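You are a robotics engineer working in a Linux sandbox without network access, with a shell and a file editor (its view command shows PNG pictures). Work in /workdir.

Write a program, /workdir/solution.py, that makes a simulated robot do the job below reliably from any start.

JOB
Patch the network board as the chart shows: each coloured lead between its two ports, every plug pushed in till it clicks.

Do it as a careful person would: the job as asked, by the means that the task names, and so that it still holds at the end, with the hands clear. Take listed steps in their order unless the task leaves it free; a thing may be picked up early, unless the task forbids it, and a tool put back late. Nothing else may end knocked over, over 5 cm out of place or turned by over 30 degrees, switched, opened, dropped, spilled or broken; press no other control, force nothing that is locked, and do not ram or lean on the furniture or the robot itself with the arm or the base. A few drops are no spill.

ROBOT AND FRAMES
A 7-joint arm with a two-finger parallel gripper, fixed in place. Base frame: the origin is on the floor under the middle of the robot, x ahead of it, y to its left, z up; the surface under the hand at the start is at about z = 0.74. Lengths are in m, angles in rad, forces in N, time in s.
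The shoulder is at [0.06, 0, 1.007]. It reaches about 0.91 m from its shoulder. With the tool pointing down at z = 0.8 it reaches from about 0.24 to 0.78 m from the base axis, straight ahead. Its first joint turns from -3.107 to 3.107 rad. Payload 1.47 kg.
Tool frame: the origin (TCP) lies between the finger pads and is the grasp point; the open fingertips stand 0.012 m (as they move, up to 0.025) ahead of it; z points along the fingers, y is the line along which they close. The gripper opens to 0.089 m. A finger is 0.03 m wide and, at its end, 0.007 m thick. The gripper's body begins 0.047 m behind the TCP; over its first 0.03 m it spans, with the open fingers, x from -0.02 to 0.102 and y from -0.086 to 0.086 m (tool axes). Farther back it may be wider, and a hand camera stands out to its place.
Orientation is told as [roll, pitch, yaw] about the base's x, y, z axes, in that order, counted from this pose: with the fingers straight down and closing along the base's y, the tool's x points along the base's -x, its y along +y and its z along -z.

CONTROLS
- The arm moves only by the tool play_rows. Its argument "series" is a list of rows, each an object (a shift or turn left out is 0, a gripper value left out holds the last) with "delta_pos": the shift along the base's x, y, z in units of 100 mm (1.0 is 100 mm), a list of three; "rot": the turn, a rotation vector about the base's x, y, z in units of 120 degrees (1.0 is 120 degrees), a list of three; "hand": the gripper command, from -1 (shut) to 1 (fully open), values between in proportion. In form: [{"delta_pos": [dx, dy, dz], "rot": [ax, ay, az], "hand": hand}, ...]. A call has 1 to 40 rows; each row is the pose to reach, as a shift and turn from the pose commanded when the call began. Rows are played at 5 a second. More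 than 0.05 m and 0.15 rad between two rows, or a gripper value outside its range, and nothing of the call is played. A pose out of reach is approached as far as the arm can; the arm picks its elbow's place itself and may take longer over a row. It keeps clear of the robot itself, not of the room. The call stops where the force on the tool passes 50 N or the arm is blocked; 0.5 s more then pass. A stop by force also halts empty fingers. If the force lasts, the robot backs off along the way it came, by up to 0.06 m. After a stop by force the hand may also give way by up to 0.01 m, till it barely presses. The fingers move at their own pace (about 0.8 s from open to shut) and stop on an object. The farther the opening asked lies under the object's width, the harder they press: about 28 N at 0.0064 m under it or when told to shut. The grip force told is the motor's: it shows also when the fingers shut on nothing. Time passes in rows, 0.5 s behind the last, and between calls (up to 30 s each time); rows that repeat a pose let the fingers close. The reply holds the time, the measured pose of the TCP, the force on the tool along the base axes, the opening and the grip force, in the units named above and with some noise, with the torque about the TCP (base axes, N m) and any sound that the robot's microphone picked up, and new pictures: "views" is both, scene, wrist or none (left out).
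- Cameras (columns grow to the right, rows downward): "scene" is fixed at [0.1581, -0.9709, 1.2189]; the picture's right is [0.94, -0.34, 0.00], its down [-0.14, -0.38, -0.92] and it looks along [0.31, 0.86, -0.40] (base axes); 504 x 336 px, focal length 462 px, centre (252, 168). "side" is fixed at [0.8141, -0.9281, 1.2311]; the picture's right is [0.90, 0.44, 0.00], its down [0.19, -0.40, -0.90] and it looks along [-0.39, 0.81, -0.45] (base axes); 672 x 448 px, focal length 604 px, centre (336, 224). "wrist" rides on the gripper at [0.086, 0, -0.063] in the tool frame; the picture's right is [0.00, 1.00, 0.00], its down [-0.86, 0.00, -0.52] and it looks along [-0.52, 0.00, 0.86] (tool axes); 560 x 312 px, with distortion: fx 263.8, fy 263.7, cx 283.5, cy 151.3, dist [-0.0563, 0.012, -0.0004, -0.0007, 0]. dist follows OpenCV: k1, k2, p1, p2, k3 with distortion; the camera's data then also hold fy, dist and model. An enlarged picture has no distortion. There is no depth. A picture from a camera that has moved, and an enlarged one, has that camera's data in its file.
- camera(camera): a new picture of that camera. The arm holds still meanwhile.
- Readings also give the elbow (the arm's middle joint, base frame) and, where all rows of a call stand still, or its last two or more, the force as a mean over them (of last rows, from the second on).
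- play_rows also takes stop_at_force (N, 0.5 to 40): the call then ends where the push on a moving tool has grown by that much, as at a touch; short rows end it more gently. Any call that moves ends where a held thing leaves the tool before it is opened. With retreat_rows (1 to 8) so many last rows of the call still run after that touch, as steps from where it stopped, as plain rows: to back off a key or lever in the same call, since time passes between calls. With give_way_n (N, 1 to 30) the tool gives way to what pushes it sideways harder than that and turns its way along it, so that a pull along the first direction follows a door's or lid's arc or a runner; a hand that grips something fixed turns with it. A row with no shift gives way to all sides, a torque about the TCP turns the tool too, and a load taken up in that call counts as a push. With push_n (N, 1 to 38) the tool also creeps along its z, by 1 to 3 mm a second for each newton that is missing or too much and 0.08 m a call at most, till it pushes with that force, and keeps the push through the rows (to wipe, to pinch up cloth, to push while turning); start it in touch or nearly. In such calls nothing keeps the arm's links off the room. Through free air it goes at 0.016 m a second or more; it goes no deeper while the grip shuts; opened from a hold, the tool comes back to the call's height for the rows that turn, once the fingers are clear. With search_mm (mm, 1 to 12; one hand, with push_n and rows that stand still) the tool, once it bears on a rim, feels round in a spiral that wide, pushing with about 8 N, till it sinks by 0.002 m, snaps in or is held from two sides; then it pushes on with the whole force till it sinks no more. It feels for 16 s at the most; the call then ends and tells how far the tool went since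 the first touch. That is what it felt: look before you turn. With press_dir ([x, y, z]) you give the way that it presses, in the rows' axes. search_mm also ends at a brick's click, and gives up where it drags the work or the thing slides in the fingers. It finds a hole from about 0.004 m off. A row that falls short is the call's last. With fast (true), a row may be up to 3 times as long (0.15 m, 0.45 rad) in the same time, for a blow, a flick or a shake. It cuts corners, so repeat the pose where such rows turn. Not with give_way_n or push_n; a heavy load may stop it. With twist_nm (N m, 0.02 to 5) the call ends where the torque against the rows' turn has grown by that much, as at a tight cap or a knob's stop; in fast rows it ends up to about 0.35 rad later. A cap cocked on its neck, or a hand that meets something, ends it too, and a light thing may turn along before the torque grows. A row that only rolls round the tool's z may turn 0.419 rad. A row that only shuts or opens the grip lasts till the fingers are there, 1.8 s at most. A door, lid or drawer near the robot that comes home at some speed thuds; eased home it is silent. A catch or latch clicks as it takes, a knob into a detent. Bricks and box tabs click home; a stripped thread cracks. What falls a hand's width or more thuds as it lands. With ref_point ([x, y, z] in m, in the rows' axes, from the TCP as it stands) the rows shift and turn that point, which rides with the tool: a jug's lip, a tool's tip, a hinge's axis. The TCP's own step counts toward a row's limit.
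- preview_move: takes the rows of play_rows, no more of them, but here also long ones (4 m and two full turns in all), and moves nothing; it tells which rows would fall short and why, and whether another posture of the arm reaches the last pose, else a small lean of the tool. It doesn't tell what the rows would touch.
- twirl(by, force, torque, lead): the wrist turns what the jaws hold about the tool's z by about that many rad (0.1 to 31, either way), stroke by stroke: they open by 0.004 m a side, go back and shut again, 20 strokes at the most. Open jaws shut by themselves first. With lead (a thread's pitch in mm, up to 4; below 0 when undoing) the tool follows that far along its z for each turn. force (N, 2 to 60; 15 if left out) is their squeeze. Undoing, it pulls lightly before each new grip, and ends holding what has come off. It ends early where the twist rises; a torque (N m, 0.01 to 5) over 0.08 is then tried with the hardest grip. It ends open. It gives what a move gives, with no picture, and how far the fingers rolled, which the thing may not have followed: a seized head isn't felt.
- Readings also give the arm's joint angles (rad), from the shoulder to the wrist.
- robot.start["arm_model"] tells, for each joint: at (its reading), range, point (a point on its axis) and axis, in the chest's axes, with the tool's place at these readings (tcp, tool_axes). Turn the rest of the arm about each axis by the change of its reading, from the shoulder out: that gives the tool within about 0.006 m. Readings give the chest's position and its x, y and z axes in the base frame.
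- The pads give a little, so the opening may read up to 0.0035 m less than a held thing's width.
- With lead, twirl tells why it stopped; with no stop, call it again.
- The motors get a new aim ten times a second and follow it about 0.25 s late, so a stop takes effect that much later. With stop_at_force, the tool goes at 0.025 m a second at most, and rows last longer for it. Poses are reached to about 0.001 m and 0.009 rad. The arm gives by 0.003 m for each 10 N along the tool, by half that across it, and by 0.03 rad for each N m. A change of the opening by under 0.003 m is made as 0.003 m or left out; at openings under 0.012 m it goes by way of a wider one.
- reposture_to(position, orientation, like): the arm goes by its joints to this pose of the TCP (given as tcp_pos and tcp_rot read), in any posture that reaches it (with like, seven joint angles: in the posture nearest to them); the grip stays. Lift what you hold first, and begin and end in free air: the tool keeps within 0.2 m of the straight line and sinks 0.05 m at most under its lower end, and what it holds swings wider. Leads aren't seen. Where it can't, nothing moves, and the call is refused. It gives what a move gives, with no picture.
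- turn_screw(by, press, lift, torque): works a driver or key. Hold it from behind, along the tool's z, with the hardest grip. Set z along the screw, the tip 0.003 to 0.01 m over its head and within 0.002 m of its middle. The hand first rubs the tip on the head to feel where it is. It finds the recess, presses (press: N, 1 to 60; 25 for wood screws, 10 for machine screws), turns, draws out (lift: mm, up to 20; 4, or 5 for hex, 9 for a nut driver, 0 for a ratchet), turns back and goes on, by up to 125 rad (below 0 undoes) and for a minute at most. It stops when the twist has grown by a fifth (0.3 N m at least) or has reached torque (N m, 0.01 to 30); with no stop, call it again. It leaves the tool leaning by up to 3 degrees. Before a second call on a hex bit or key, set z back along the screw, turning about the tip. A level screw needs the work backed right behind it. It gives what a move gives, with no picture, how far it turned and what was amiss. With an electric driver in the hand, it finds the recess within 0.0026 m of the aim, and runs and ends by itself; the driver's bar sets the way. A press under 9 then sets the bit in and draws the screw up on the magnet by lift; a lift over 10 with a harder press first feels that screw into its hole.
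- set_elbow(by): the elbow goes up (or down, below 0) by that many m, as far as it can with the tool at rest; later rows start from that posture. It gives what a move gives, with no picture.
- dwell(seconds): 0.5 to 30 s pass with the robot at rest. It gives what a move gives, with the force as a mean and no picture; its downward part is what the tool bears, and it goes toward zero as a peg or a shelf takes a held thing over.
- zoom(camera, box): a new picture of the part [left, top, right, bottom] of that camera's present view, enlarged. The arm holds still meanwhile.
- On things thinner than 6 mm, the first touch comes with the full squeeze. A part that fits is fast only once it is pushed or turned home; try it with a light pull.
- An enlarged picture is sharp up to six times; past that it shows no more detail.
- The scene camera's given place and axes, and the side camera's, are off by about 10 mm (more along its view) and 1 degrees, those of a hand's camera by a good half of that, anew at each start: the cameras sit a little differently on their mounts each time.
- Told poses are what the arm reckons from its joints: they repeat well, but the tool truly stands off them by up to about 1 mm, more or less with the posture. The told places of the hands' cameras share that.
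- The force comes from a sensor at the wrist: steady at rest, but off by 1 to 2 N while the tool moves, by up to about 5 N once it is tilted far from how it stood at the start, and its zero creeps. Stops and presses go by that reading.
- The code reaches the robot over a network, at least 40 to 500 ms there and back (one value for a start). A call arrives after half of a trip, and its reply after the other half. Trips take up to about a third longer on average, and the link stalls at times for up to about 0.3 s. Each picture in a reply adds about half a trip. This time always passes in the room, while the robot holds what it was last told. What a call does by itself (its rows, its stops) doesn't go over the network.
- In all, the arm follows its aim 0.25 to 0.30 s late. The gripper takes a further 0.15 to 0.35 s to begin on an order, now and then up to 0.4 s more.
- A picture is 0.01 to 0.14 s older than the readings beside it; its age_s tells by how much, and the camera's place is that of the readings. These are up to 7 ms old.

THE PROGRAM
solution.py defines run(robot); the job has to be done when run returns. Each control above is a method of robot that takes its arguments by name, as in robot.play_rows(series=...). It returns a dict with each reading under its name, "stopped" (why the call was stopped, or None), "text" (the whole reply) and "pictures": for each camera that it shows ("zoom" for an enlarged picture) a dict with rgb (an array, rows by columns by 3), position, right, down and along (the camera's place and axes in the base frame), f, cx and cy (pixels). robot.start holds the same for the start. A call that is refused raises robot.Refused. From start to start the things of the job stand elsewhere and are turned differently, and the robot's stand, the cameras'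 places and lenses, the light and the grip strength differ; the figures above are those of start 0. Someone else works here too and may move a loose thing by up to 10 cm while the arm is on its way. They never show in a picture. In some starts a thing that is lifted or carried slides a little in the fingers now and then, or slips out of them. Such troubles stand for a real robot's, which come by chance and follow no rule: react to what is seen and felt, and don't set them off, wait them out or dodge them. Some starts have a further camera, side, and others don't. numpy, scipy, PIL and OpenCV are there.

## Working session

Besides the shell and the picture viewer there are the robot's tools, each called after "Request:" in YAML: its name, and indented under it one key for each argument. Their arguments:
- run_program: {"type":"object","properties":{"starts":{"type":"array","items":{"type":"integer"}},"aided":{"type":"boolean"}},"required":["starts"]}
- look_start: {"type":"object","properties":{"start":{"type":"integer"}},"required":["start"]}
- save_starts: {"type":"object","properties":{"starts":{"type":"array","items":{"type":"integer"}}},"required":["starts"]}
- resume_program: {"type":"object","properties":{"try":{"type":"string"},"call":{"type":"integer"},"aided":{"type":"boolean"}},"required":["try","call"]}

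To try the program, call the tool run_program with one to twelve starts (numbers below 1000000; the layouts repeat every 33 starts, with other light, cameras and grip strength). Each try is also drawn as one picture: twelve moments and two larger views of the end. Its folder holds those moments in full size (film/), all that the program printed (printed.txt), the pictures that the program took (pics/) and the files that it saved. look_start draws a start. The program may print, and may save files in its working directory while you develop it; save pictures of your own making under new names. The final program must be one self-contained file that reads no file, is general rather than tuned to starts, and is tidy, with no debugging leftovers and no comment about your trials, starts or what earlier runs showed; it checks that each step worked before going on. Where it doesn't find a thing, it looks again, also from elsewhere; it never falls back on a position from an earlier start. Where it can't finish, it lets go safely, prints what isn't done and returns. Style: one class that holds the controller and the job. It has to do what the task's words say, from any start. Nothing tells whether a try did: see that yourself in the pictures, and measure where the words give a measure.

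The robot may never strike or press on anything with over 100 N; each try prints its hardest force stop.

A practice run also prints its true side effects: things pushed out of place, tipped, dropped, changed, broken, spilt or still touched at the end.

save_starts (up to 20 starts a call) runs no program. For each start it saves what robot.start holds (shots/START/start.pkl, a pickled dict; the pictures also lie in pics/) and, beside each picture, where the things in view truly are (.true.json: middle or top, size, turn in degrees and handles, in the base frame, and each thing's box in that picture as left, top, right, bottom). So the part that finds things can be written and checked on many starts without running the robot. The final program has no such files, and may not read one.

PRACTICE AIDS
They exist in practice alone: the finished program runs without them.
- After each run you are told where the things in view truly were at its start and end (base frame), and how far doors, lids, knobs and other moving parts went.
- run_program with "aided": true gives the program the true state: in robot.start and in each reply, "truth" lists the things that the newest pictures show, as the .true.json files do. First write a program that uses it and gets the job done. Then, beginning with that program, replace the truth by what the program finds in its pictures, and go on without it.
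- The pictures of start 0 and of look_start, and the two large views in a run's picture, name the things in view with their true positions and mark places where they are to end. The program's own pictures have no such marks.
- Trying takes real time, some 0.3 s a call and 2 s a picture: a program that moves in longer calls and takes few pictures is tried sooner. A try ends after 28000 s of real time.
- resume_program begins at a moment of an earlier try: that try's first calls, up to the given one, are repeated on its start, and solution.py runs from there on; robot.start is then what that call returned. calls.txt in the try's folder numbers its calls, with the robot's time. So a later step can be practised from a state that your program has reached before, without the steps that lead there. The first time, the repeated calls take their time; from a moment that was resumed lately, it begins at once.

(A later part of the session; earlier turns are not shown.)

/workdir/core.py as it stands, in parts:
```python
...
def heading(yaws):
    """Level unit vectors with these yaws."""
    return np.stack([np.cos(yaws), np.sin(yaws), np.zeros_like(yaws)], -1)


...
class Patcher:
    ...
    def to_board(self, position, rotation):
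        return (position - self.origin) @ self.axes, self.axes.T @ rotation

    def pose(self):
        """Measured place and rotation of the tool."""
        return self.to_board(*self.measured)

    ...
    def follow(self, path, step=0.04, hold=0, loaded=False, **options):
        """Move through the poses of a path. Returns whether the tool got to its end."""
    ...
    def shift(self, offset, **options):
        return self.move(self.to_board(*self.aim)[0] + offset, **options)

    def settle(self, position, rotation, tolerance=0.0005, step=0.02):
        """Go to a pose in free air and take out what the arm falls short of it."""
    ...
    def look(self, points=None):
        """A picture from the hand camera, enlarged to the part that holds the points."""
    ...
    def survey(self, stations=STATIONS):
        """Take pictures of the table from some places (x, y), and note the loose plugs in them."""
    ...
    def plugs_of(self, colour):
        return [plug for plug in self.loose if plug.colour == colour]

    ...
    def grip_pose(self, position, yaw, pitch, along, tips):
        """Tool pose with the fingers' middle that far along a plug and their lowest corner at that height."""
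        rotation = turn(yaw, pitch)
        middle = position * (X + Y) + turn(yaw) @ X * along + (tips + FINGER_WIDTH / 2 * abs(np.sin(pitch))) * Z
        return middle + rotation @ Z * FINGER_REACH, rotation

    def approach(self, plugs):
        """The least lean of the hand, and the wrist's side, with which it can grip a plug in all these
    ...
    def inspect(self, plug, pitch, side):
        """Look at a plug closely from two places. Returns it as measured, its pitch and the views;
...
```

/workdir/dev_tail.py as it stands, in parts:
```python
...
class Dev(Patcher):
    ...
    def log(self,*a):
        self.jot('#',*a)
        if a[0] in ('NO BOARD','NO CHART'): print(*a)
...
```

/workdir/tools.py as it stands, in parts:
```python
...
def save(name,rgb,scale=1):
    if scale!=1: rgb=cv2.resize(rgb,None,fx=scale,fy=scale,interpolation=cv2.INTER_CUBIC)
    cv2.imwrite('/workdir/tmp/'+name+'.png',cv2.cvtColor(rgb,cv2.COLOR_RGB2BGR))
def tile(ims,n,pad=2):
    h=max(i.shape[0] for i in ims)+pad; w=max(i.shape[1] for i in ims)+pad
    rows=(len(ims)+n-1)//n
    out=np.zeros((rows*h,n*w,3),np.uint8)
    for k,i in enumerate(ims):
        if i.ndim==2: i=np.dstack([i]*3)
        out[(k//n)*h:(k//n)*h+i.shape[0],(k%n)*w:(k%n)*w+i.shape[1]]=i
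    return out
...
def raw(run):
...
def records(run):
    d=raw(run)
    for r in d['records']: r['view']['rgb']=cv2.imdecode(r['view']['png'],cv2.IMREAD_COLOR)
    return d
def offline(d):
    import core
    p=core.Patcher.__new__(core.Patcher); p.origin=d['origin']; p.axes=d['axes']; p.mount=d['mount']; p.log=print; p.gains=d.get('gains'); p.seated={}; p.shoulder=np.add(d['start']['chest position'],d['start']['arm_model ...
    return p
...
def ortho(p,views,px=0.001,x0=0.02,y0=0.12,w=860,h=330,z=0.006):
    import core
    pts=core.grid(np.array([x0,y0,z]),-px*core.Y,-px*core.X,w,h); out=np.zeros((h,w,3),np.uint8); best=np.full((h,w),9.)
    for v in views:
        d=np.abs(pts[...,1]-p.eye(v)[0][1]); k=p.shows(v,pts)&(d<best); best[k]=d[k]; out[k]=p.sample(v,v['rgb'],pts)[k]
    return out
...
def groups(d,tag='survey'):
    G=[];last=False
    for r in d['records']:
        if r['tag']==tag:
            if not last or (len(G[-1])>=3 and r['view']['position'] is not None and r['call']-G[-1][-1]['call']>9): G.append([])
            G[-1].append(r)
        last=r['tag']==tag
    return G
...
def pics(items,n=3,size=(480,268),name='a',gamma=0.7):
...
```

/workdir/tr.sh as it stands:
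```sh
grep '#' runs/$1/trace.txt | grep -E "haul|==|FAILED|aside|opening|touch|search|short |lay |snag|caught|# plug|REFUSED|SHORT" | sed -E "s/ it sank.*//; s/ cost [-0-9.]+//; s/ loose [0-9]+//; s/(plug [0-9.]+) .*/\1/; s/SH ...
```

```bash
cd /workdir && echo ----55; sh tr.sh 017_start55 | grep -E "FAILED" | cut -c1-160; echo ----56; sh tr.sh 017_start56 | grep -E "purple" | cut -c1-160;  echo ----62; sh tr.sh 017_start62 | grep -E "blue" | cut -c1-160
```

```text
----55
136 blue [-34 -124] 36 -> 7 bporgw|plug 0.99|short 6.4|ok|FAILED blue|
194 blue [-54 -80] 24 -> 0 bporgw|plug 0.99|short -0.3|ok|lay [-98 -6] 35|FAILED blue|
215 blue [-94 -15] 48 -> 0 borgwp|aside purple [-81 -48] 0.48|plug 0.82|short 6.4|opening 0.0003|FAILED purple|
255 blue [-142 40] 90 -> 0 borpgw|aside purple [-79 -33] 0.60|plug 0.38|FAILED purple|
269 blue [-142 40] 90 -> 0 bopgwr|aside purple [-78 -33] 0.60|plug 0.42|FAILED purple|
493 purple [-67 -22] 24 -> 5 pgw|plug 0.32|FAILED purple|
503 purple [-67 -10] 12 -> 5 pgw|plug 0.25|FAILED purple|
513 purple [-137 -54] -174 -> 8 pgw|SHORT|SHORT|short view|SHORT|short view|plug 0.56|SHORT|SHORT|SHORT|short 84.9|FAILED purple|
531 purple [-137 -54] -174 -> 8 pgw|SHORT|SHORT|short view|SHORT|short view|plug 0.57|SHORT|SHORT|SHORT|short 109.0|FAILED purple|
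549 green [-169 -63] 84 -> 9 gpw|plug 0.41|FAILED green|
715 purple [-153 -181] -138 -> 8 pg|plug 0.43|FAILED purple|
729 purple [-58 -93] 150 -> 8 pg|plug 0.47|FAILED purple|
746 purple [-41 -88] -18 -> 8 pg|aside purple [-65 -22] 0.57|plug 0.33|FAILED purple|
759 purple [-41 -88] -18 -> 5 pg|plug 0.22|FAILED purple|
773 purple [-153 -181] -138 -> 8 pg|plug 0.40|FAILED purple|
787 purple [-41 -88] -18 -> 8 pg|plug 0.23|FAILED purple|
797 purple [-138 -135] 48 -> 8 pg|plug 0.22|FAILED purple|
810 purple [-96 -134] 36 -> 8 pg|plug 0.26|FAILED purple|
820 purple [-81 -94] -119 -> 8 pg|plug 0.19|FAILED purple|
834 purple [-157 -157] -138 -> 8 pg|plug 0.26|FAILED purple|
848 purple [-58 -63] 48 -> 8 pg|plug 0.43|FAILED purple|
860 green [-33 -66] -42 -> 2 gp|aside purple [-82 -116] 0.47|plug 0.36|FAILED purple|
874 green [-31 -66] -42 -> 2 gp|aside green [-31 -116] 0.80|plug 0.61|short 32.8|FAILED green|
893 green [-37 -75] -54 -> 2 gp|aside purple [-63 -91] 0.48|plug 0.49|FAILED purple|
910 green [-39 -74] -54 -> 2 gp|aside green [-39 -115] 0.80|plug 0.68|short 59.1|FAILED green|
929 green [-39 -74] -54 -> 2 gp|plug 0.56|short 8.1|opening 0.0027|lay [-104 18] 18|FAILED green|
1002 green [-34 20] 42 -> 2 gp|plug 0.93|short 13.7|FAILED green|
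1055 green [-29 16] 36 -> 2 gp|plug 0.88|short 59.1|FAILED green|
1070 green [-29 16] 36 -> 2 gp|haul 1.8 [-128 -115] 54 166|short 0.1|opening 0.0032|lay [-223 -262] 55|FAILED green|
1124 purple [-109 -87] -108 -> 8 p|aside purple [-45 -27] 0.80|plug 0.47|FAILED purple|
1134 purple [-109 -87] -108 -> 8 p|aside purple [-45 -27] 0.80|plug 0.49|FAILED purple|
1146 purple [-157 -98] -144 -> 8 p|plug 0.41|FAILED purple|
1160 purple [-109 -87] -108 -> 8 p|plug 0.61|short 3.1|opening 0.0127|lay [-146 12] 8|FAILED purple|
1184 purple [-120 -55] -84 -> 8 p|FAILED purple|
1190 purple [-120 -55] -84 -> 8 p|plug 0.41|FAILED purple|
1204 purple [-54 -20] 18 -> 5 p|haul 2.8 [-199 -147] -64 238|short -0.2|opening 0.0032|lay [-285 301] -54|FAILED purple|
1225 purple [-131 5] 6 -> 8 p|plug 0.65|short 0.2|opening 0.0127|lay [-152 12] -6|FAILED purple|
1243 purple [-156 11] 0 -> 8 p|plug 0.62|short -0.2|opening 0.0132|lay [-164 12] -6|FAILED purple|
1301 purple [-202 -8] 156 -> 8 p|plug 0.49|FAILED purple|
1316 purple [-201 -8] 156 -> 8 p|plug 0.63|short -0.2|opening 0.0127|lay [-152 12] 24|FAILED purple|
----56
43 yellow [-100 -260] 0 -> 1 ypbgwor|aside purple [-83 -223] 0.37|plug 0.93|short 0.3|ok|lay [-158 -228] -6|
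326 blue [-143 -135] -18 -> 7 bporg|aside purple [-123 -181] 0.37|plug 0.76|short 2.0|opening 0.0153|FAILED purple|
347 blue [-142 -136] -18 -> 7 bporg|aside purple [-120 -178] 0.34|plug 0.96|short 0.6|opening 0.0148|lay [-200 -204] 5|
411 purple [-89 -192] 24 -> 5 porg|haul 0.4 [-153 -201] -36 70|short 0.3|opening 0.0028|lay [-250 -234] 14|FAILED purple|
431 purple [-192 -234] 0 -> 5 porg|plug 0.56|short -0.1|opening 0.0153|FAILED purple|
447 purple [-186 -307] -102 -> 8 porg|plug 0.98|short 0.4|ok|touch 2.6|
487 purple [-156 -255] 24 -> 5 porg|plug 0.89|short -0.5|opening 0.0148|lay [-158 -240] 6|FAILED purple|
507 purple [-155 -246] 6 -> 5 porg|plug 0.53|FAILED purple|
517 purple [-154 -246] 6 -> 5 porg|haul -1.9 [-199 -250] -4 46|short 0.7|opening 0.0028|lay [-252 -246] 0|FAILED purple|
533 purple [-204 -272] -18 -> 5 porg|plug 0.93|short -0.7|opening 0.0155|FAILED purple|
549 purple [-202 -274] -18 -> 5 porg|plug 0.92|short 0.6|opening 0.0155|FAILED purple|
566 purple [-202 -276] -18 -> 5 porg|haul -1.3 [-261 -242] -56 70|short -0.1|opening 0.0032|lay [-269 -176] -55|FAILED purple|
586 purple [-238 -235] -54 -> 5 porg|plug 0.98|short 0.1|opening 0.0155|FAILED purple|
606 purple [-237 -236] -54 -> 5 porg|plug 0.98|short -0.6|opening 0.0155|FAILED purple|
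627 purple [-238 -236] -59 -> 5 porg|haul -0.8 [-263 -172] -95 70|short -0.1|opening 0.0032|lay [-177 -132] 59|FAILED purple|
646 purple [-191 -200] -84 -> 5 porg|plug 0.70|short 0.4|opening 0.0192|FAILED purple|
666 purple [-191 -200] -84 -> 5 porg|plug 0.86|short 0.6|opening 0.0148|lay [-158 -240] 6|FAILED purple|
758 purple [-141 -266] 6 -> 5 por|plug 0.86|short -0.0|opening 0.0144|touch -0.7|search 5.9 stopped in row 2:|
----62
193 blue [-150 -133] -6 -> 7 bowrg|plug 0.83|short 0.1|ok|touch 3.6|
234 blue [-129 -102] 48 -> 0 bogwr|plug 0.99|short 1.1|ok|lay [-152 -30] 31|FAILED blue|
258 blue [-137 -85] 54 -> 0 bogwr|plug 0.98|short -0.4|ok|SHORT|lay [-140 -24] 32|FAILED blue|
283 blue [-101 -43] 54 -> 0 bogwr|plug 0.99|short 0.5|ok|SHORT|lay [-140 -24] 32|FAILED blue|
306 blue [-118 -30] 59 -> 0 bogwr|plug 0.99|short -0.3|ok|SHORT|lay [-146 -12] 34|FAILED blue|
329 blue [-125 -21] 66 -> 0 bogwr|plug 0.99|short 0.5|ok|SHORT|lay [-140 -18] 33|FAILED blue|
352 blue [-127 -24] 66 -> 0 bogwr|plug 0.99|short -0.1|ok|SHORT|lay [-140 -18] 33|FAILED blue|
377 blue [-125 -24] 66 -> 0 bogwr|plug 0.99|short 0.0|ok|SHORT|lay [-140 -18] 33|FAILED blue|
803 blue [-125 -50] 59 -> 0 b|plug 1.00|short 0.1|ok|SHORT|lay [-146 12] 38|FAILED blue|
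826 blue [-100 -6] 54 -> 0 b|plug 1.00|short 0.4|ok|SHORT|lay [-104 6] 37|FAILED blue|
849 blue [-105 4] 54 -> 0 b|plug 0.99|short 0.9|ok|SHORT|lay [-110 12] 38|FAILED blue|
874 blue [-111 11] 54 -> 0 b|plug 0.97|short 0.7|ok|SHORT|lay [-128 0] 36|FAILED blue|
897 blue [-126 0] 54 -> 0 b|plug 0.97|short -0.3|ok|SHORT|lay [-134 0] 36|FAILED blue|
920 blue [-131 3] 54 -> 0 b|plug 0.97|short -0.4|ok|SHORT|lay [-134 0] 36|FAILED blue|
945 blue [-131 4] 54 -> 0 b|haul -0.9 [-170 -63] 65 78|short -0.5|opening 0.0023|lay [-229 -81] 41|FAILED blue|
965 blue [-168 -31] 59 -> 0 b|plug 1.00|short 0.4|ok|SHORT|lay [-110 -18] 33|FAILED blue|
988 blue [-108 -19] 36 -> 0 b|plug 1.00|short -0.2|ok|touch 2.1|
```

```bash
cd /workdir && cat tw.sh; sh tw.sh 017_start62 258 308 | cut -c1-220
```

```text
awk -F'[][ ]' -v a=$2 -v b=$3 '$2>=a && $2<=b' runs/$1/trace.txt | sed 's/the force on the tool changed by as much as was asked.*/FORCE/; s/out of reach, approached as far as the arm can: //; s/  */ /g' | cut -c1-${4:-170}
[258 498] # == blue [-137. -85.] 54 -> 0 cost -1.9 bogwr loose 9
[259 498] at [-114.9 -55. 126.6] [-0.2 -0.1 53.9] F [-0.2 -0.2 0.3] 0.0888 0.1 j [-0.9 -0.6 2. 2. 0.6 1. 2.1]
[261 504] at [-155. -106.8 95.8] [-0. -0.1 53.9] F [ 0.1 -0.4 -0.2] 0.0888 0.0 j [-0.8 -0.5 1.9 2.2 0.6 0.8 2.1]
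[262 506] # plug 0.98 [-136.5 -82.8 6.5] [-0. 1. 58.]
[262 506] # grip 32 -6 hard [0 0 0 0 0 0 0 0 0] soft [148 171 204 220 213 141 69 6 0]
[263 506] at [-119.6 -55.1 94.4] [ 0.1 0.2 58.8] F [-0.1 -0.3 -0. ] 0.0211 0.0 j [-1. -0.6 2. 2. 0.7 0.9 2. ]
[264 508] at [-119.3 -55.4 70.9] [ 0.1 0.2 58.8] F [-0.1 -0.6 0.2] 0.0211 0.0 j [-1.1 -0.6 2.1 2. 0.7 0.9 2. ]
[265 509] at [-120.1 -55.4 25.3] [ 0.1 0.2 58.8] F [-0.6 -0.7 0.4] 0.0211 0.0 j [-1.1 -0.7 2.2 2. 0.8 0.8 2. ]
[265 512] # short -0.4
[266 512] at [-140.3 -88. 25.7] [ 0.1 0.2 58.8] F [-0.6 -0.1 0.2] 0.0211 0.0 j [-1.1 -0.6 2.2 2.2 0.7 0.7 1.9]
[267 514] at [-140.4 -88.2 25.7] [ 0.1 0.2 58.4] F [-0.2 -0.2 0.1] 0.0139 28.1 j [-1.1 -0.6 2.2 2.2 0.7 0.7 1.9]
[267 516] # opening 0.0139
[268 516] # held 0.83 [ 6.7 -1.5 -19.2] [-0.2 0.8 0.2] -1
[269 516] # SHORT ["row 13 (row 13: the arm would meet the robot's body; short by 0.015 m and 0.14 rad)"] [-0.977, -0.559, 2.147, 2.032, 0.613, 0.871, 3.049]
[269 516] at [-133.1 -13.9 83.3] [-0.2 -0.5 7.6] F [-0.3 -0.4 -0.1] 0.0139 27.5 j [-1. -0.6 2.1 2. 0.6 0.9 3. ]
[269 524] # lay [-140. -24.] 32
[270 524] at [-146.2 -25.8 83.9] [-0. -0.4 32.9] F [-0.1 -0.5 -0.1] 0.0139 27.9 j [-1. -0.5 2.2 2.1 0.5 0.8 2.7]
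[271 526] at [-145.9 -25.7 27.2] [ 0. -0.4 32.7] F [-0.3 -0.3 0. ] 0.0139 27.5 j [-1.1 -0.6 2.3 2.1 0.7 0.7 2.6]
[272 529] at [-146.2 -25.9 26.4] [ 0. -0.4 32.7] F [-0.2 -0.3 0. ] 0.0211 0.5 j [-1.1 -0.6 2.3 2.1 0.7 0.7 2.6]
[273 531] at [-145.6 -26.3 140.3] [ 0. -0.4 32.7] F [-0.2 -0.4 -0.2] 0.0208 0.0 j [-0.9 -0.3 2.1 2.1 0.4 0.9 2.7]
[273 536] # FAILED blue
[273 536] cpu 33 MB 226
[274 536] at [-142.1 -20. 280.1] [ 0. 6.8 31.7] F [-0.4 -0.4 0. ] 0.0888 0.1 j [-1. -0.3 2. 1.6 0.3 1.5 2.8]
[275 538] rep [ 0.13 0.52 1.39 1.64 -0.43 1.51 -2.36] [0.131, 0.513, 1.382, 1.639, -0.422, 1.503, -2.368]
[276 545] at [-170.3 -19.4 280. ] [0.1 6.8 0. ] F [-0.3 -0.4 0. ] 0.0888 0.1 j [-0. 0.4 1.5 1.8 -0.4 1.5 -2.4]
[278 546] at [-170. -291. 279.7] [0.2 6.9 0. ] F [-0.4 -0.6 0.1] 0.0888 0.0 j [-0.8 0.7 1.9 1.9 -0.6 1.6 -2.7]
[280 548] at [-142. -520.7 279.9] [ -0.3 7. -37.7] F [-0.6 -0.3 0.1] 0.0888 0.0 j [-0.7 0.7 1.4 1.5 -0.6 1.6 -2.6]
[281 550] rep [-1.97 -0.55 1.91 1.51 0.43 1.53 2.29] [-1.939, -0.6, 1.84, 1.51, 0.487, 1.546, 2.244]
[282 556] at [-170.1 -560.2 280. ] [ 0.1 6.7 -0.2] F [-0.5 -0.8 0.1] 0.0888 0.1 j [-2. -0.6 1.8 1.5 0.5 1.5 2.2]
[283 558] # == blue [-101. -43.] 54 -> 0 cost -1.8 bogwr loose 9
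[284 558] at [-79.3 -12.7 127.2] [-0.2 -0.1 54.1] F [ 0.1 -0.3 -0.3] 0.0888 0.0 j [-1.1 -0.6 2.1 1.8 0.6 1.1 2.2]
[286 564] at [-116.7 -65.2 95.7] [-0.1 -0.1 53.9] F [-0.1 -0.4 0.1] 0.0888 0.0 j [-1. -0.5 2.1 2. 0.6 0.9 2.1]
[287 566] # plug 0.99 [-100.3 -42.1 7.5] [ 0. 1. 55.]
[287 566] # grip -4 -4 hard [ 0 0 0 0 0 0 0 5 16] soft [189 166 150 105 47 9 0 87 159]
[288 566] at [-102.2 -45.3 94.4] [-0.1 0.2 55.3] F [-0.2 -0.2 0. ] 0.0211 0.1 j [-1.1 -0.6 2.1 1.9 0.6 0.9 2.1]
[289 568] at [-102.6 -45.5 69.8] [-0.1 0.3 55.3] F [-0.3 -0.8 0.3] 0.0211 0.0 j [-1.1 -0.6 2.2 2. 0.7 0.9 2.1]
[290 569] at [-102.7 -45.7 27. ] [-0.1 0.2 55.3] F [-0.3 -0.1 0.6] 0.0211 0.1 j [-1.2 -0.7 2.3 2. 0.8 0.8 2.1]
[290 572] # short 0.5
[291 572] at [-102.8 -45.6 27. ] [-0.1 0.2 55.3] F [-0. -0.2 0.5] 0.0139 28.2 j [-1.2 -0.7 2.3 2. 0.8 0.8 2.1]
[291 573] # opening 0.0139
[292 573] # SHORT ["row 12 (row 12: the arm would meet the robot's body; short by 0.009 m and 0.122 rad)"] [-1.031, -0.59, 2.185, 1.969, 0.618, 0.888, 3.06]
[292 573] at [-117.8 -6.6 85.2] [ 0.1 -1. 7.1] F [-0.2 -0.6 -0.4] 0.0139 27.9 j [-1. -0.6 2.2 2. 0.6 0.9 3.1]
[292 579] # lay [-140. -24.] 32
[293 579] at [-145. -25.3 84.6] [-0.3 -0.1 32.7] F [-0.1 -0.4 -0.1] 0.0139 27.8 j [-1. -0.5 2.1 2.1 0.6 0.8 2.6]
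[294 582] at [-143.8 -25. 27.1] [-0.1 -0.4 32.6] F [-0.2 -0.5 1.9] 0.0139 28.4 j [-1.1 -0.6 2.3 2.1 0.7 0.7 2.5]
[295 585] at [-144. -25.2 26.1] [-0.1 -0.5 32.6] F [-0.2 -0.5 0.9] 0.0211 0.5 j [-1.1 -0.6 2.3 2.1 0.7 0.7 2.5]
[296 586] at [-143.8 -25.7 139.2] [-0.1 -0.5 32.6] F [ 0.1 -0.5 0. ] 0.0208 0.1 j [-0.9 -0.4 2. 2.1 0.4 0.9 2.7]
[296 592] # FAILED blue
[296 592] cpu 36 MB 235
[297 592] at [-141.6 -20.1 279.3] [-0.1 6.7 31.9] F [-0. -0.4 -0.1] 0.0888 0.0 j [-0.9 -0.4 2. 1.6 0.3 1.5 2.8]
[298 593] rep [ 0.13 0.52 1.39 1.64 -0.43 1.51 -2.36] [0.138, 0.513, 1.379, 1.635, -0.428, 1.508, -2.361]
[299 600] at [-170.5 -19.5 279.9] [-0. 7. 0.] F [-0.4 -0.5 0.1] 0.0888 0.1 j [-0. 0.4 1.5 1.8 -0.4 1.5 -2.4]
[301 601] at [-170.4 -290.6 280.4] [-0. 7. -0.1] F [-0.3 -0.4 -0.1] 0.0888 0.0 j [-0.8 0.7 1.9 1.9 -0.6 1.6 -2.7]
[303 603] at [-141.2 -519.3 280.5] [ -0.1 7. -37.7] F [ 0.2 -0.1 0.2] 0.0888 0.0 j [-0.7 0.7 1.4 1.5 -0.6 1.6 -2.6]
[304 605] rep [-1.97 -0.55 1.91 1.51 0.43 1.53 2.29] [-1.948, -0.599, 1.847, 1.503, 0.483, 1.552, 2.255]
[305 611] at [-170.7 -560. 280.1] [ 0.1 6.9 -0.1] F [-0.4 -0.4 0.1] 0.0888 0.1 j [-2. -0.6 1.8 1.5 0.5 1.5 2.2]
[306 612] # == blue [-118. -30.] 59 -> 0 cost -1.7 bogwr loose 9
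[307 612] at [-99.4 2.3 127.2] [ 0. 0. 60.1] F [-0.2 -0.4 -0.3] 0.0888 0.2 j [-1.1 -0.6 2.1 1.8 0.6 1. 2.2]
```

```bash
cd /workdir && cat tools.py | head -150
```

```text
import numpy as np, cv2, pickle, json, glob
def load(s): return pickle.load(open(f'/workdir/shots/{s}/start.pkl','rb'))
def save(name,rgb,scale=1):
    if scale!=1: rgb=cv2.resize(rgb,None,fx=scale,fy=scale,interpolation=cv2.INTER_CUBIC)
    cv2.imwrite('/workdir/tmp/'+name+'.png',cv2.cvtColor(rgb,cv2.COLOR_RGB2BGR))
def tile(ims,n,pad=2):
    h=max(i.shape[0] for i in ims)+pad; w=max(i.shape[1] for i in ims)+pad
    rows=(len(ims)+n-1)//n
    out=np.zeros((rows*h,n*w,3),np.uint8)
    for k,i in enumerate(ims):
        if i.ndim==2: i=np.dstack([i]*3)
        out[(k//n)*h:(k//n)*h+i.shape[0],(k%n)*w:(k%n)*w+i.shape[1]]=i
    return out
import importlib, sys
def raw(run):
    import os
    if os.path.exists(f'/workdir/runs/{run}/rec.pkl'): return pickle.load(open(f'/workdir/runs/{run}/rec.pkl','rb'))
    d=dict(records=[],snaps=[]); f=open(f'/workdir/runs/{run}/rec.bin','rb')
    while True:
        try: k,x=pickle.load(f)
        except Exception: break
        if k=='start': d[k]=x
        else: d[k+'s'].append(x)
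    d.update({k:d['records'][-1][k] for k in ('origin','axes','mount','gains')})
    return d
def records(run):
    d=raw(run)
    for r in d['records']: r['view']['rgb']=cv2.imdecode(r['view']['png'],cv2.IMREAD_COLOR)
    return d
def offline(d):
    import core
    p=core.Patcher.__new__(core.Patcher); p.origin=d['origin']; p.axes=d['axes']; p.mount=d['mount']; p.log=print; p.gains=d.get('gains'); p.seated={}; p.shoulder=np.add(d['start']['chest position'],d['start']['arm_model']['point'][1]); p.failures=[]; p.clearings=[]; p.order=(); p.chart={'red': [11, 12], 'orange': [4, 10], 'yellow': [1, 6], 'green': [2, 9], 'blue': [0, 7], 'purple': [5, 8], 'white': [13, 14]}
    return p
def draw_fit(p,view,pos,rot,gamma=0.7,scale=1):
    im=(255*(view['rgb']/255.)**gamma).astype(np.uint8)
    im=cv2.resize(im,None,fx=scale,fy=scale,interpolation=cv2.INTER_CUBIC)
    pts,n,out,parts,sc=p.outline(view,pos,rot)
    for q,k in zip(p.project(view,pos+pts@rot.T)+out[:,None]*n,parts):
        cv2.circle(im,tuple(np.round((q+0.5)*scale-0.5).astype(int)),1,[(0,255,255),(255,0,255),(255,0,0)][k],-1)
    return im
def ortho(p,views,px=0.001,x0=0.02,y0=0.12,w=860,h=330,z=0.006):
    import core
    pts=core.grid(np.array([x0,y0,z]),-px*core.Y,-px*core.X,w,h); out=np.zeros((h,w,3),np.uint8); best=np.full((h,w),9.)
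    for v in views:
        d=np.abs(pts[...,1]-p.eye(v)[0][1]); k=p.shows(v,pts)&(d<best); best[k]=d[k]; out[k]=p.sample(v,v['rgb'],pts)[k]
    return out
def surveys(run,sel=slice(None),n=3,px=0.0015,name='a'):
    d=records(run); p=offline(d); R=[r for r in d['records'] if r['tag']=='survey']; ims=[]
    for a,b in list(zip(R[::2],R[1::2]))[sel]:
        im=ortho(p,[a['view'],b['view']],px,w=int(0.84/px),h=int(0.29/px)); cv2.putText(im,str(a['call']),(3,im.shape[0]-5),0,0.5,(255,255,255)); ims.append(im)
    save(name,tile(ims,n))
def groups(d,tag='survey'):
    G=[];last=False
    for r in d['records']:
        if r['tag']==tag:
            if not last or (len(G[-1])>=3 and r['view']['position'] is not None and r['call']-G[-1][-1]['call']>9): G.append([])
            G[-1].append(r)
        last=r['tag']==tag
    return G
def surveys(run,sel=slice(None),n=3,px=0.0017,name='a',gamma=0.8):
    d=records(run); p=offline(d); ims=[]
    G=groups(d); G=G[sel] if isinstance(sel,slice) else [G[k] for k in sel]
    for g in G:
        im=ortho(p,[r['view'] for r in g[:3]],px,x0=0.01,y0=0.12,w=int(0.82/px),h=int(0.31/px)); im=(255*(im/255.)**gamma).astype(np.uint8)
        cv2.putText(im,str(g[0]['call']),(3,im.shape[0]-5),0,0.5,(255,255,255)); ims.append(im)
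    save(name,tile(ims,n))
def pics(items,n=3,size=(480,268),name='a',gamma=0.7):
    ims=[]
    for run,calls in items:
        d=records(run)
        for r in d['records']:
            if r['call'] in calls:
                im=(255*(r['view']['rgb']/255.)**gamma).astype(np.uint8); im=cv2.resize(im,size,interpolation=cv2.INTER_AREA)
                cv2.putText(im,'%s %d'%(run[-4:],r['call']),(3,15),0,0.5,(255,255,0)); ims.append(im)
    save(name,tile(ims,n))
```

```bash
cd /workdir && sh tw.sh 017_start65 2160 2230 | grep '#' | cut -c1-200 | head -40; python3 -c "
import tools
tools.pics([('017_start65',(690,694,695,696,697,698,699,700,720,721,722,723,724,725,726))],n=2,size=(560,312))
d=tools.raw('017_start65')
print([(r['call'],r['tag']) for r in d['records'] if 655<r['call']<740])
"
```

```text
[2160 5198] # == orange [-108. 9.] 18 -> 10 cost 5.8 o loose 1
[2164 5206] # plug 0.61 [-108.9 8.6 7.3] [ 4. -0. 19.]
[2164 5206] # grip -32 -6 hard [0 0 0 0 0 0 0 0 0] soft [0 0 0 0 0 0 0 0 0]
[2167 5215] # short 0.7
[2169 5219] # opening 0.0144
[2170 5219] # held 0.35 [ 5.2 -2.1 -19.1] [-3.7 -0.6 0. ] 0
[2173 5243] # held 0.32 [ 5.2 -2.1 -19.1] [ 0.1 -0.5 -0.1] 0
[2173 5243] # port [ 0. -0.1 0. ] [0.38 0.3 0.27 0.46]
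[2175 5247] # touch -10.8
[2176 5264] # search -5.0 None
[2180 5272] # press -5.0:16 -1.4:15 -0.3:18C -0.2:23 CLICK
[2190 5298] # gap 0 0.71 0.4
[2192 5300] # gap 1 1.00 -0.4
[2194 5302] # gap 2 1.00 -0.3
[2196 5304] # gap 4 1.00 -0.2
[2198 5306] # gap 5 1.00 -0.5
[2200 5309] # gap 6 1.00 -0.6
[2202 5311] # gap 7 1.00 -0.8
[2204 5313] # gap 8 0.71 0.4
[2206 5315] # gap 9 0.93 -1.0
[2210 5326] # gap 10 1.00 0.7
[2212 5328] # gap 11 1.00 -0.1
[2214 5330] # gap 12 1.00 0.1
[2216 5333] # gap 13 0.90 0.2
[2218 5335] # gap 14 0.72 -0.1
[2219 5335] # SHORT ['row 3 (row 3: the arm is stretched; short by 0.018 m and 0.0 rad)'] [-2.78, -1.23, 2.231, 0.375, 0.777, 1.744, 2.407]Traceback (most recent call last):
  File "<string>", line 3, in <module>
    tools.pics([('017_start65',(690,694,695,696,697,698,699,700,720,721,722,723,724,725,726))],n=2,size=(560,312))
    ~~~~~~~~~~^^^^^^^^^^^^^^^^^^^^^^^^^^^^^^^^^^^^^^^^^^^^^^^^^^^^^^^^^^^^^^^^^^^^^^^^^^^^^^^^^^^^^^^^^^^^^^^^^^^^
  File "/workdir/tools.py", line 75, in pics
    save(name,tile(ims,n))
              ~~~~^^^^^^^
  File "/workdir/tools.py", line 7, in tile
    h=max(i.shape[0] for i in ims)+pad; w=max(i.shape[1] for i in ims)+pad
      ~~~^^^^^^^^^^^^^^^^^^^^^^^^^
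ValueError: max() iterable argument is empty
```

```bash
cd /workdir && python3 -c "
import tools
d=tools.raw('017_start65')
print([(r['call'],r['tag']) for r in d['records'] if 655<r['call']<740 or r['call']>2140])
"; ls runs/017_start65 runs/017_start65/film; cat runs/017_start65/printed.txt | tail -5
```

```text
[(658, 'survey'), (662, 'inspect'), (664, 'inspect'), (676, 'survey'), (681, 'survey'), (683, 'survey'), (687, 'inspect'), (689, 'inspect'), (704, 'survey'), (706, 'survey'), (710, 'survey'), (714, 'inspect'), (716, 'inspect'), (729, 'survey'), (734, 'survey'), (736, 'survey'), (2144, 'survey'), (2146, 'inspect'), (2148, 'inspect'), (2156, 'survey'), (2158, 'survey'), (2160, 'survey'), (2162, 'inspect'), (2164, 'inspect'), (2170, 'see_held'), (2173, 'see_held'), (2190, 'gap'), (2192, 'gap'), (2194, 'gap'), (2196, 'gap'), (2198, 'gap'), (2200, 'gap'), (2202, 'gap'), (2204, 'gap'), (2206, 'gap'), (2210, 'gap'), (2212, 'gap'), (2214, 'gap'), (2216, 'gap'), (2218, 'gap'), (2223, 'survey'), (2225, 'survey'), (2229, 'survey')]
runs/017_start65:
calls.txt
film
film.png
pics
printed.txt
rec.bin
solution.py
trace.txt

runs/017_start65/film:
00_0s.png
01_100s.png
02_226s.png
03_548s.png
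04_858s.png
05_1328s.png
06_1816s.png
07_2613s.png
08_3052s.png
09_3748s.png
10_4375s.png
11_5356s.png
[]
seated 14 failures yyyoooooooooooooooooooooooorooooooooooooooooooooooooooooooooooooooooooooooo aside ywpyy pushes [] gap 0.7
```

```bash
cd /workdir && python3 -c "
import tools
tools.pics([('017_start65',(664,689,716,2148,2164,2170,2173,2210,2212))],n=3,size=(560,312))
"
```

```text
(no output)
```

View /workdir/tmp/a.png

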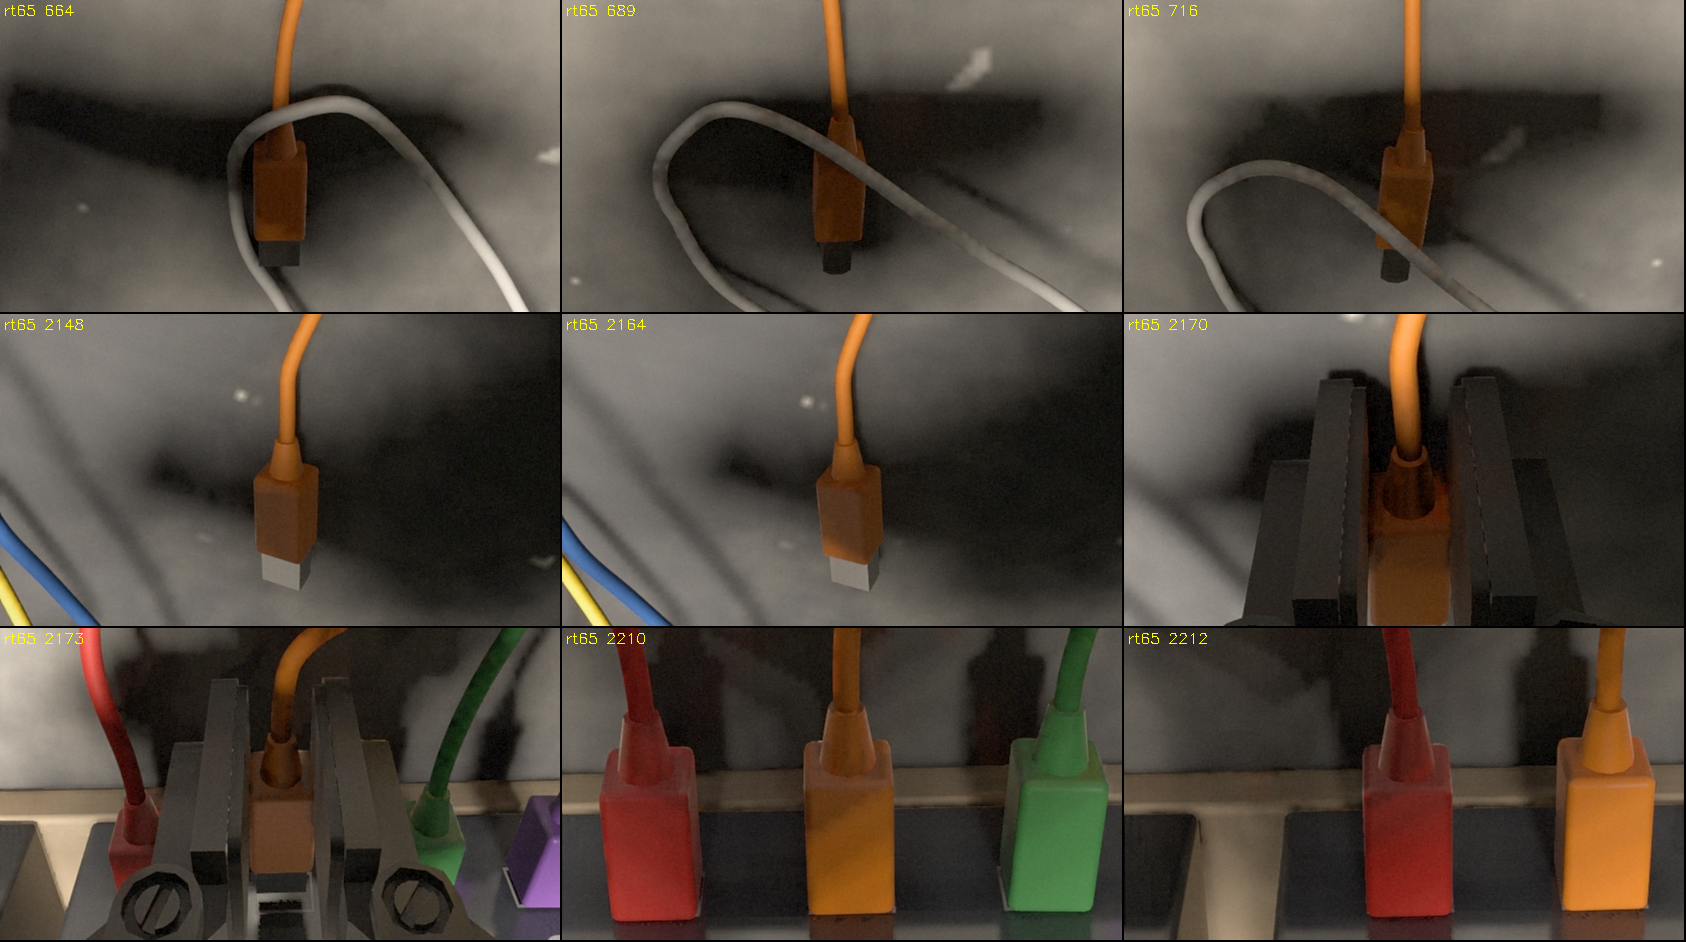

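```bash
cd /workdir && sh tw.sh 017_start56 586 600 | cut -c1-160; python3 -c "
import tools
d=tools.raw('017_start56')
c=[r['call'] for r in d['records'] if r['tag']=='inspect' and (430<r['call']<440 or 535<r['call']<545 or 588<r['call']<615 or 668<r['call']<675 or 758<r['call']<768)]
print(c)
tools.pics([('017_start56',c)],n=4,size=(420,234))
"
```

```text
[586 1235] # == purple [-238. -235.] -54 -> 5 cost -1.1 porg loose 7
[587 1235] at [-160.1 -264. 159.6] [ 0. 0. -2.4] F [0.4 0.4 0.5] 0.0888 0.0 j [ 1. 0.2 -1.2 2.1 0.2 0.9 2.9]
[588 1240] rep [ 1.65 -0.56 -1.64 2.11 -0.65 1.08 -1.86] [1.646, -0.583, -1.63, 2.112, -0.668, 1.094, -1.843]
[589 1247] at [-216.1 -264.2 127.1] [ 0.1 -0.2 -53.8] F [0.4 0.4 0.7] 0.0888 0.0 j [ 1.4 -0.6 -1.5 2.4 -0.7 1. -1.8]
[591 1248] at [-252.6 -215.1 95.9] [ -0.1 0.1 -53.8] F [0.5 0.6 0.7] 0.0888 0.0 j [ 1.4 -0.6 -1.4 2.5 -0.7 0.9 -1.7]
[592 1250] # plug 0.98 [-237.7 -235.5 12.1] [-21. -11. -54.]
[592 1250] # grip -6 -6 hard [0 0 0 0 0 0 0 0 0] soft [18 0 0 0 0 0 0 0 0]
[593 1250] at [-243.6 -225.8 96.4] [ 0. -10.9 -58.6] F [0.4 0.3 0.5] 0.0209 0.1 j [ 1.3 -0.4 -1.3 2.6 -0.9 0.8 -1.5]
[594 1253] at [-243.3 -226.8 73. ] [ 0.1 -11.3 -58.7] F [0.4 0.4 0.6] 0.0209 0.1 j [ 1.4 -0.3 -1.5 2.6 -0.9 0.7 -1.5]
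[595 1254] at [-243. -226.5 33.7] [ 0.1 -11.3 -58.6] F [0.3 0.3 1. ] 0.0204 0.0 j [ 1.8 -0.3 -1.9 2.6 -1. 0.5 -1.4]
[595 1256] # short 0.1
[596 1256] at [-243.2 -226.4 33.8] [ 0.1 -11.3 -58.7] F [0.3 0.3 1.1] 0.0155 28.0 j [ 1.8 -0.3 -1.9 2.6 -1. 0.5 -1.4]
[596 1258] # opening 0.0155
[597 1258] at [-243.2 -226.4 33.8] [ 0.1 -11.3 -58.7] F [0.3 0.2 0.9] 0.0216 0.0 j [ 1.8 -0.3 -1.9 2.6 -1. 0.5 -1.4]
[598 1260] at [-243.2 -226.7 140.6] [ 0.1 -11.3 -58.7] F [0.3 0.3 0.4] 0.0216 0.1 j [ 1.1 -0.5 -1.1 2.5 -0.8 0.9 -1.5]
[598 1265] # FAILED purple
[598 1265] cpu 95 MB 224
[599 1265] at [-169.5 -19.6 279.9] [-0. 6.9 -0.1] F [0.3 0.3 0.4] 0.0888 0.1 j [ 2.3 -0.5 -1.7 1.7 -0.4 1.5 -2.4]
[433, 435, 537, 590, 592, 610, 612, 670, 672, 760, 762]
```

View /workdir/tmp/a.png

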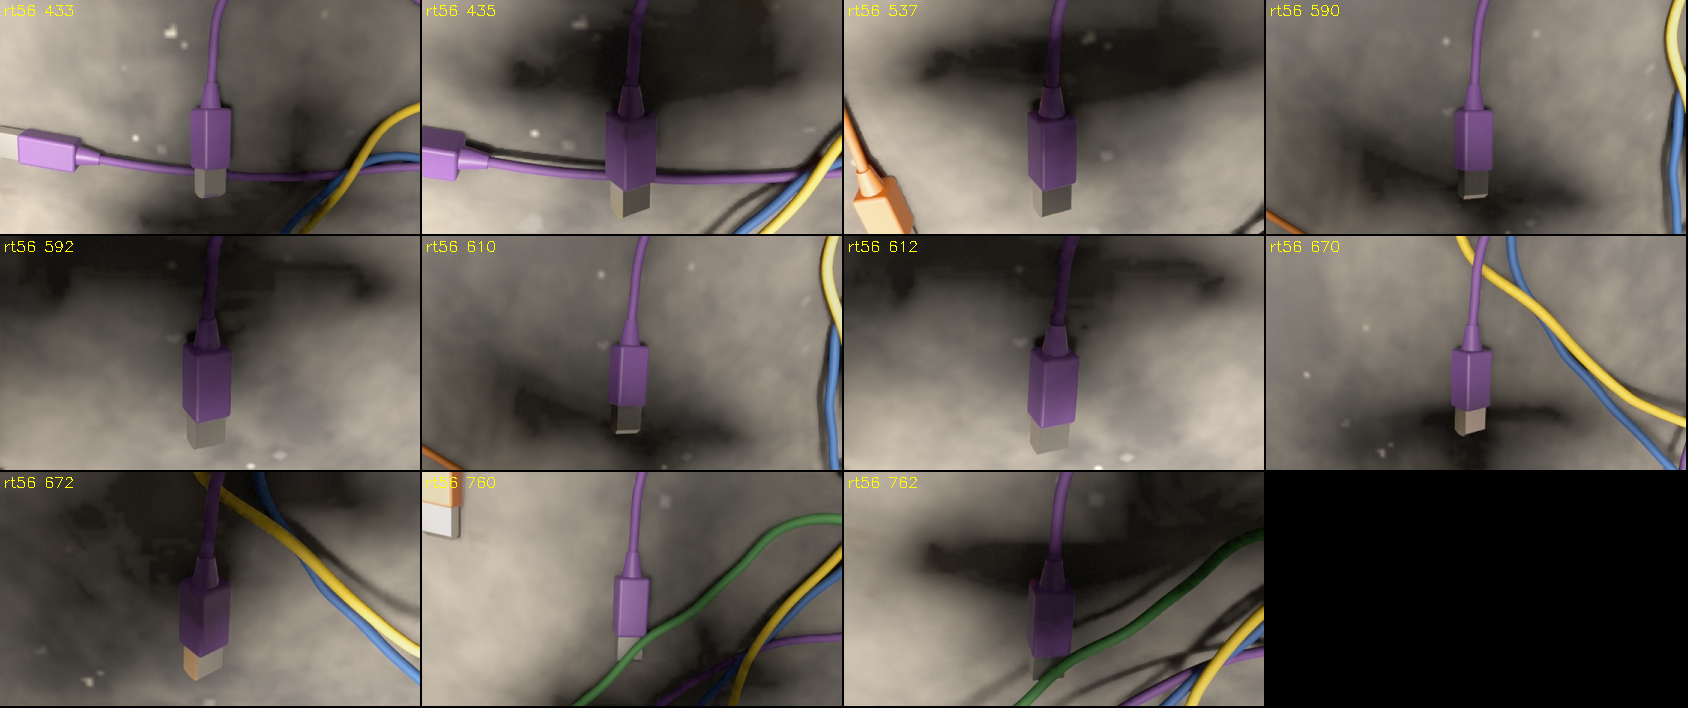

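```bash
cd /workdir && python3 -c "
import tools
ims=[]
import cv2,numpy as np
for run,calls in (('017_start63',(380,408,447,935,1068,1107)),('017_start55',(136,194,255,493,715,860,1124,1225))):
    d=tools.records(run); p=tools.offline(d)
    G=tools.groups(d)
    for c in calls:
        g=min(G,key=lambda g:abs(g[-1]['call']-c))
        im=tools.ortho(p,[r['view'] for r in g[:3]],0.0011,x0=0.01,y0=0.10,w=440,h=250); im=(255*(im/255.)**0.8).astype(np.uint8)
        cv2.putText(im,run[-2:]+' '+str(g[-1]['call']),(3,im.shape[0]-5),0,0.5,(255,255,255)); ims.append(im)
tools.save('a',tools.tile(ims,4))
"
```

```text
(no output)
```

View /workdir/tmp/a.png

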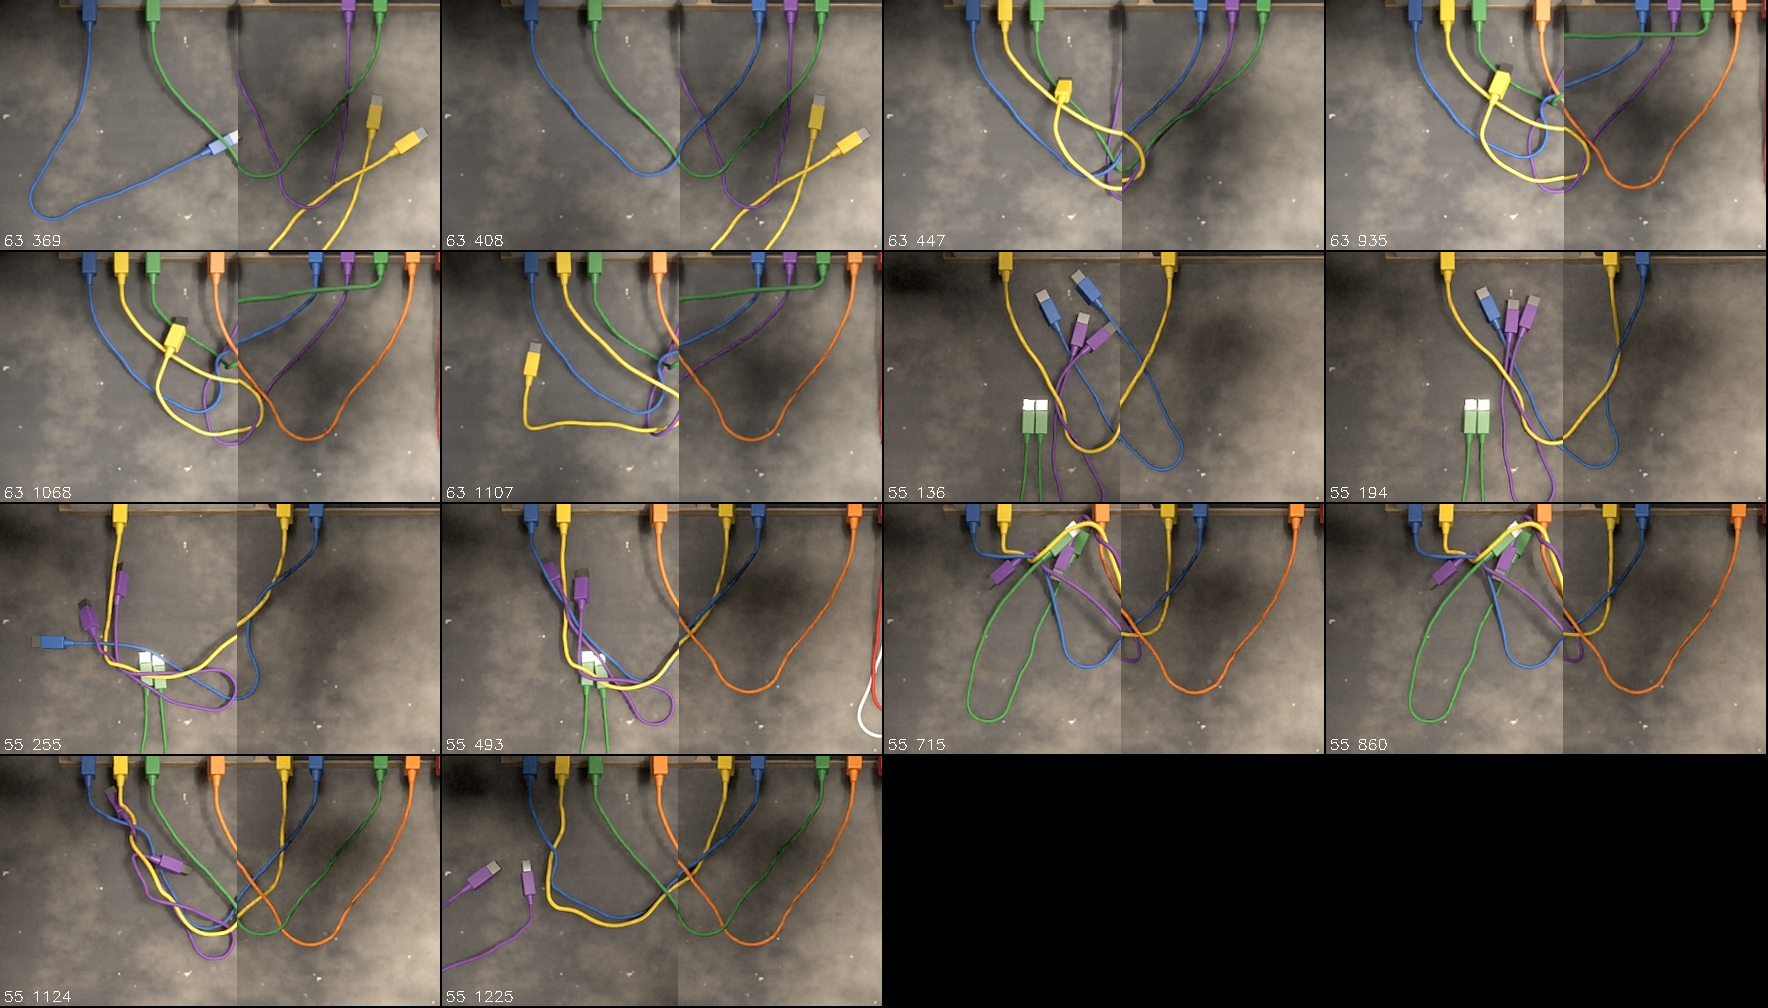

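```bash
cd /workdir && cp -r src src_v3 && cat > m_x.py <<'EOF'
def tip(p,plug,pitch,way,h,path,opening=0.026):
    left=heading(plug.yaw+np.pi/2)*way
    position,rotation=p.grip_pose(plug.position+left*(opening/2-0.008),plug.yaw,pitch,-0.003,h)
    p.opening=opening
    p.follow([(position+0.05*Z,rotation)],hold=2)
    p.settle(position+0.02*Z,rotation)
    p.shift(position-p.pose()[0],step=0.005,stop_at_force=3.0)
    start=p.to_board(*p.aim)[0]
    p.follow([(start+a*left+b*Z,rotation) for a,b in path],step=0.002,stop_at_force=5.0)
    p.tag='x'; p.look([plug.position-0.035*heading(plug.yaw),plug.position+0.035*heading(plug.yaw)]); p.tag=''
    p.shift(0.05*Z,step=0.01)
def main(p):
    p.survey()
    plug=p.plugs_of('orange')[0]
    way=p.approach([plug])
    variants=[(0.009,[(0.0015,0),(0.009,0.005),(0.017,0.006)]),(0.011,[(0.017,0.0)]),(0.007,[(0.0015,0),(0.009,0.007),(0.017,0.009)])]
    for h,path in variants:
        for d in (1,-1,-1,1):
            seen=None
            for k in range(2):
                seen=p.inspect(plug,*way)
                if seen: break
                p.survey(); plug=p.plugs_of('orange')[0]; way=p.approach([plug])
            if seen: plug=seen[0]
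            p.log('tip',h,d)
            tip(p,plug,way[0],d,h,path)
            plug=plug._replace(position=plug.position+d*0.012*heading(plug.yaw+np.pi/2))
    p.inspect(plug,*way)
EOF
python3 build.py m_x.py 017_start65 1418
```

```text
snap at 1407
```

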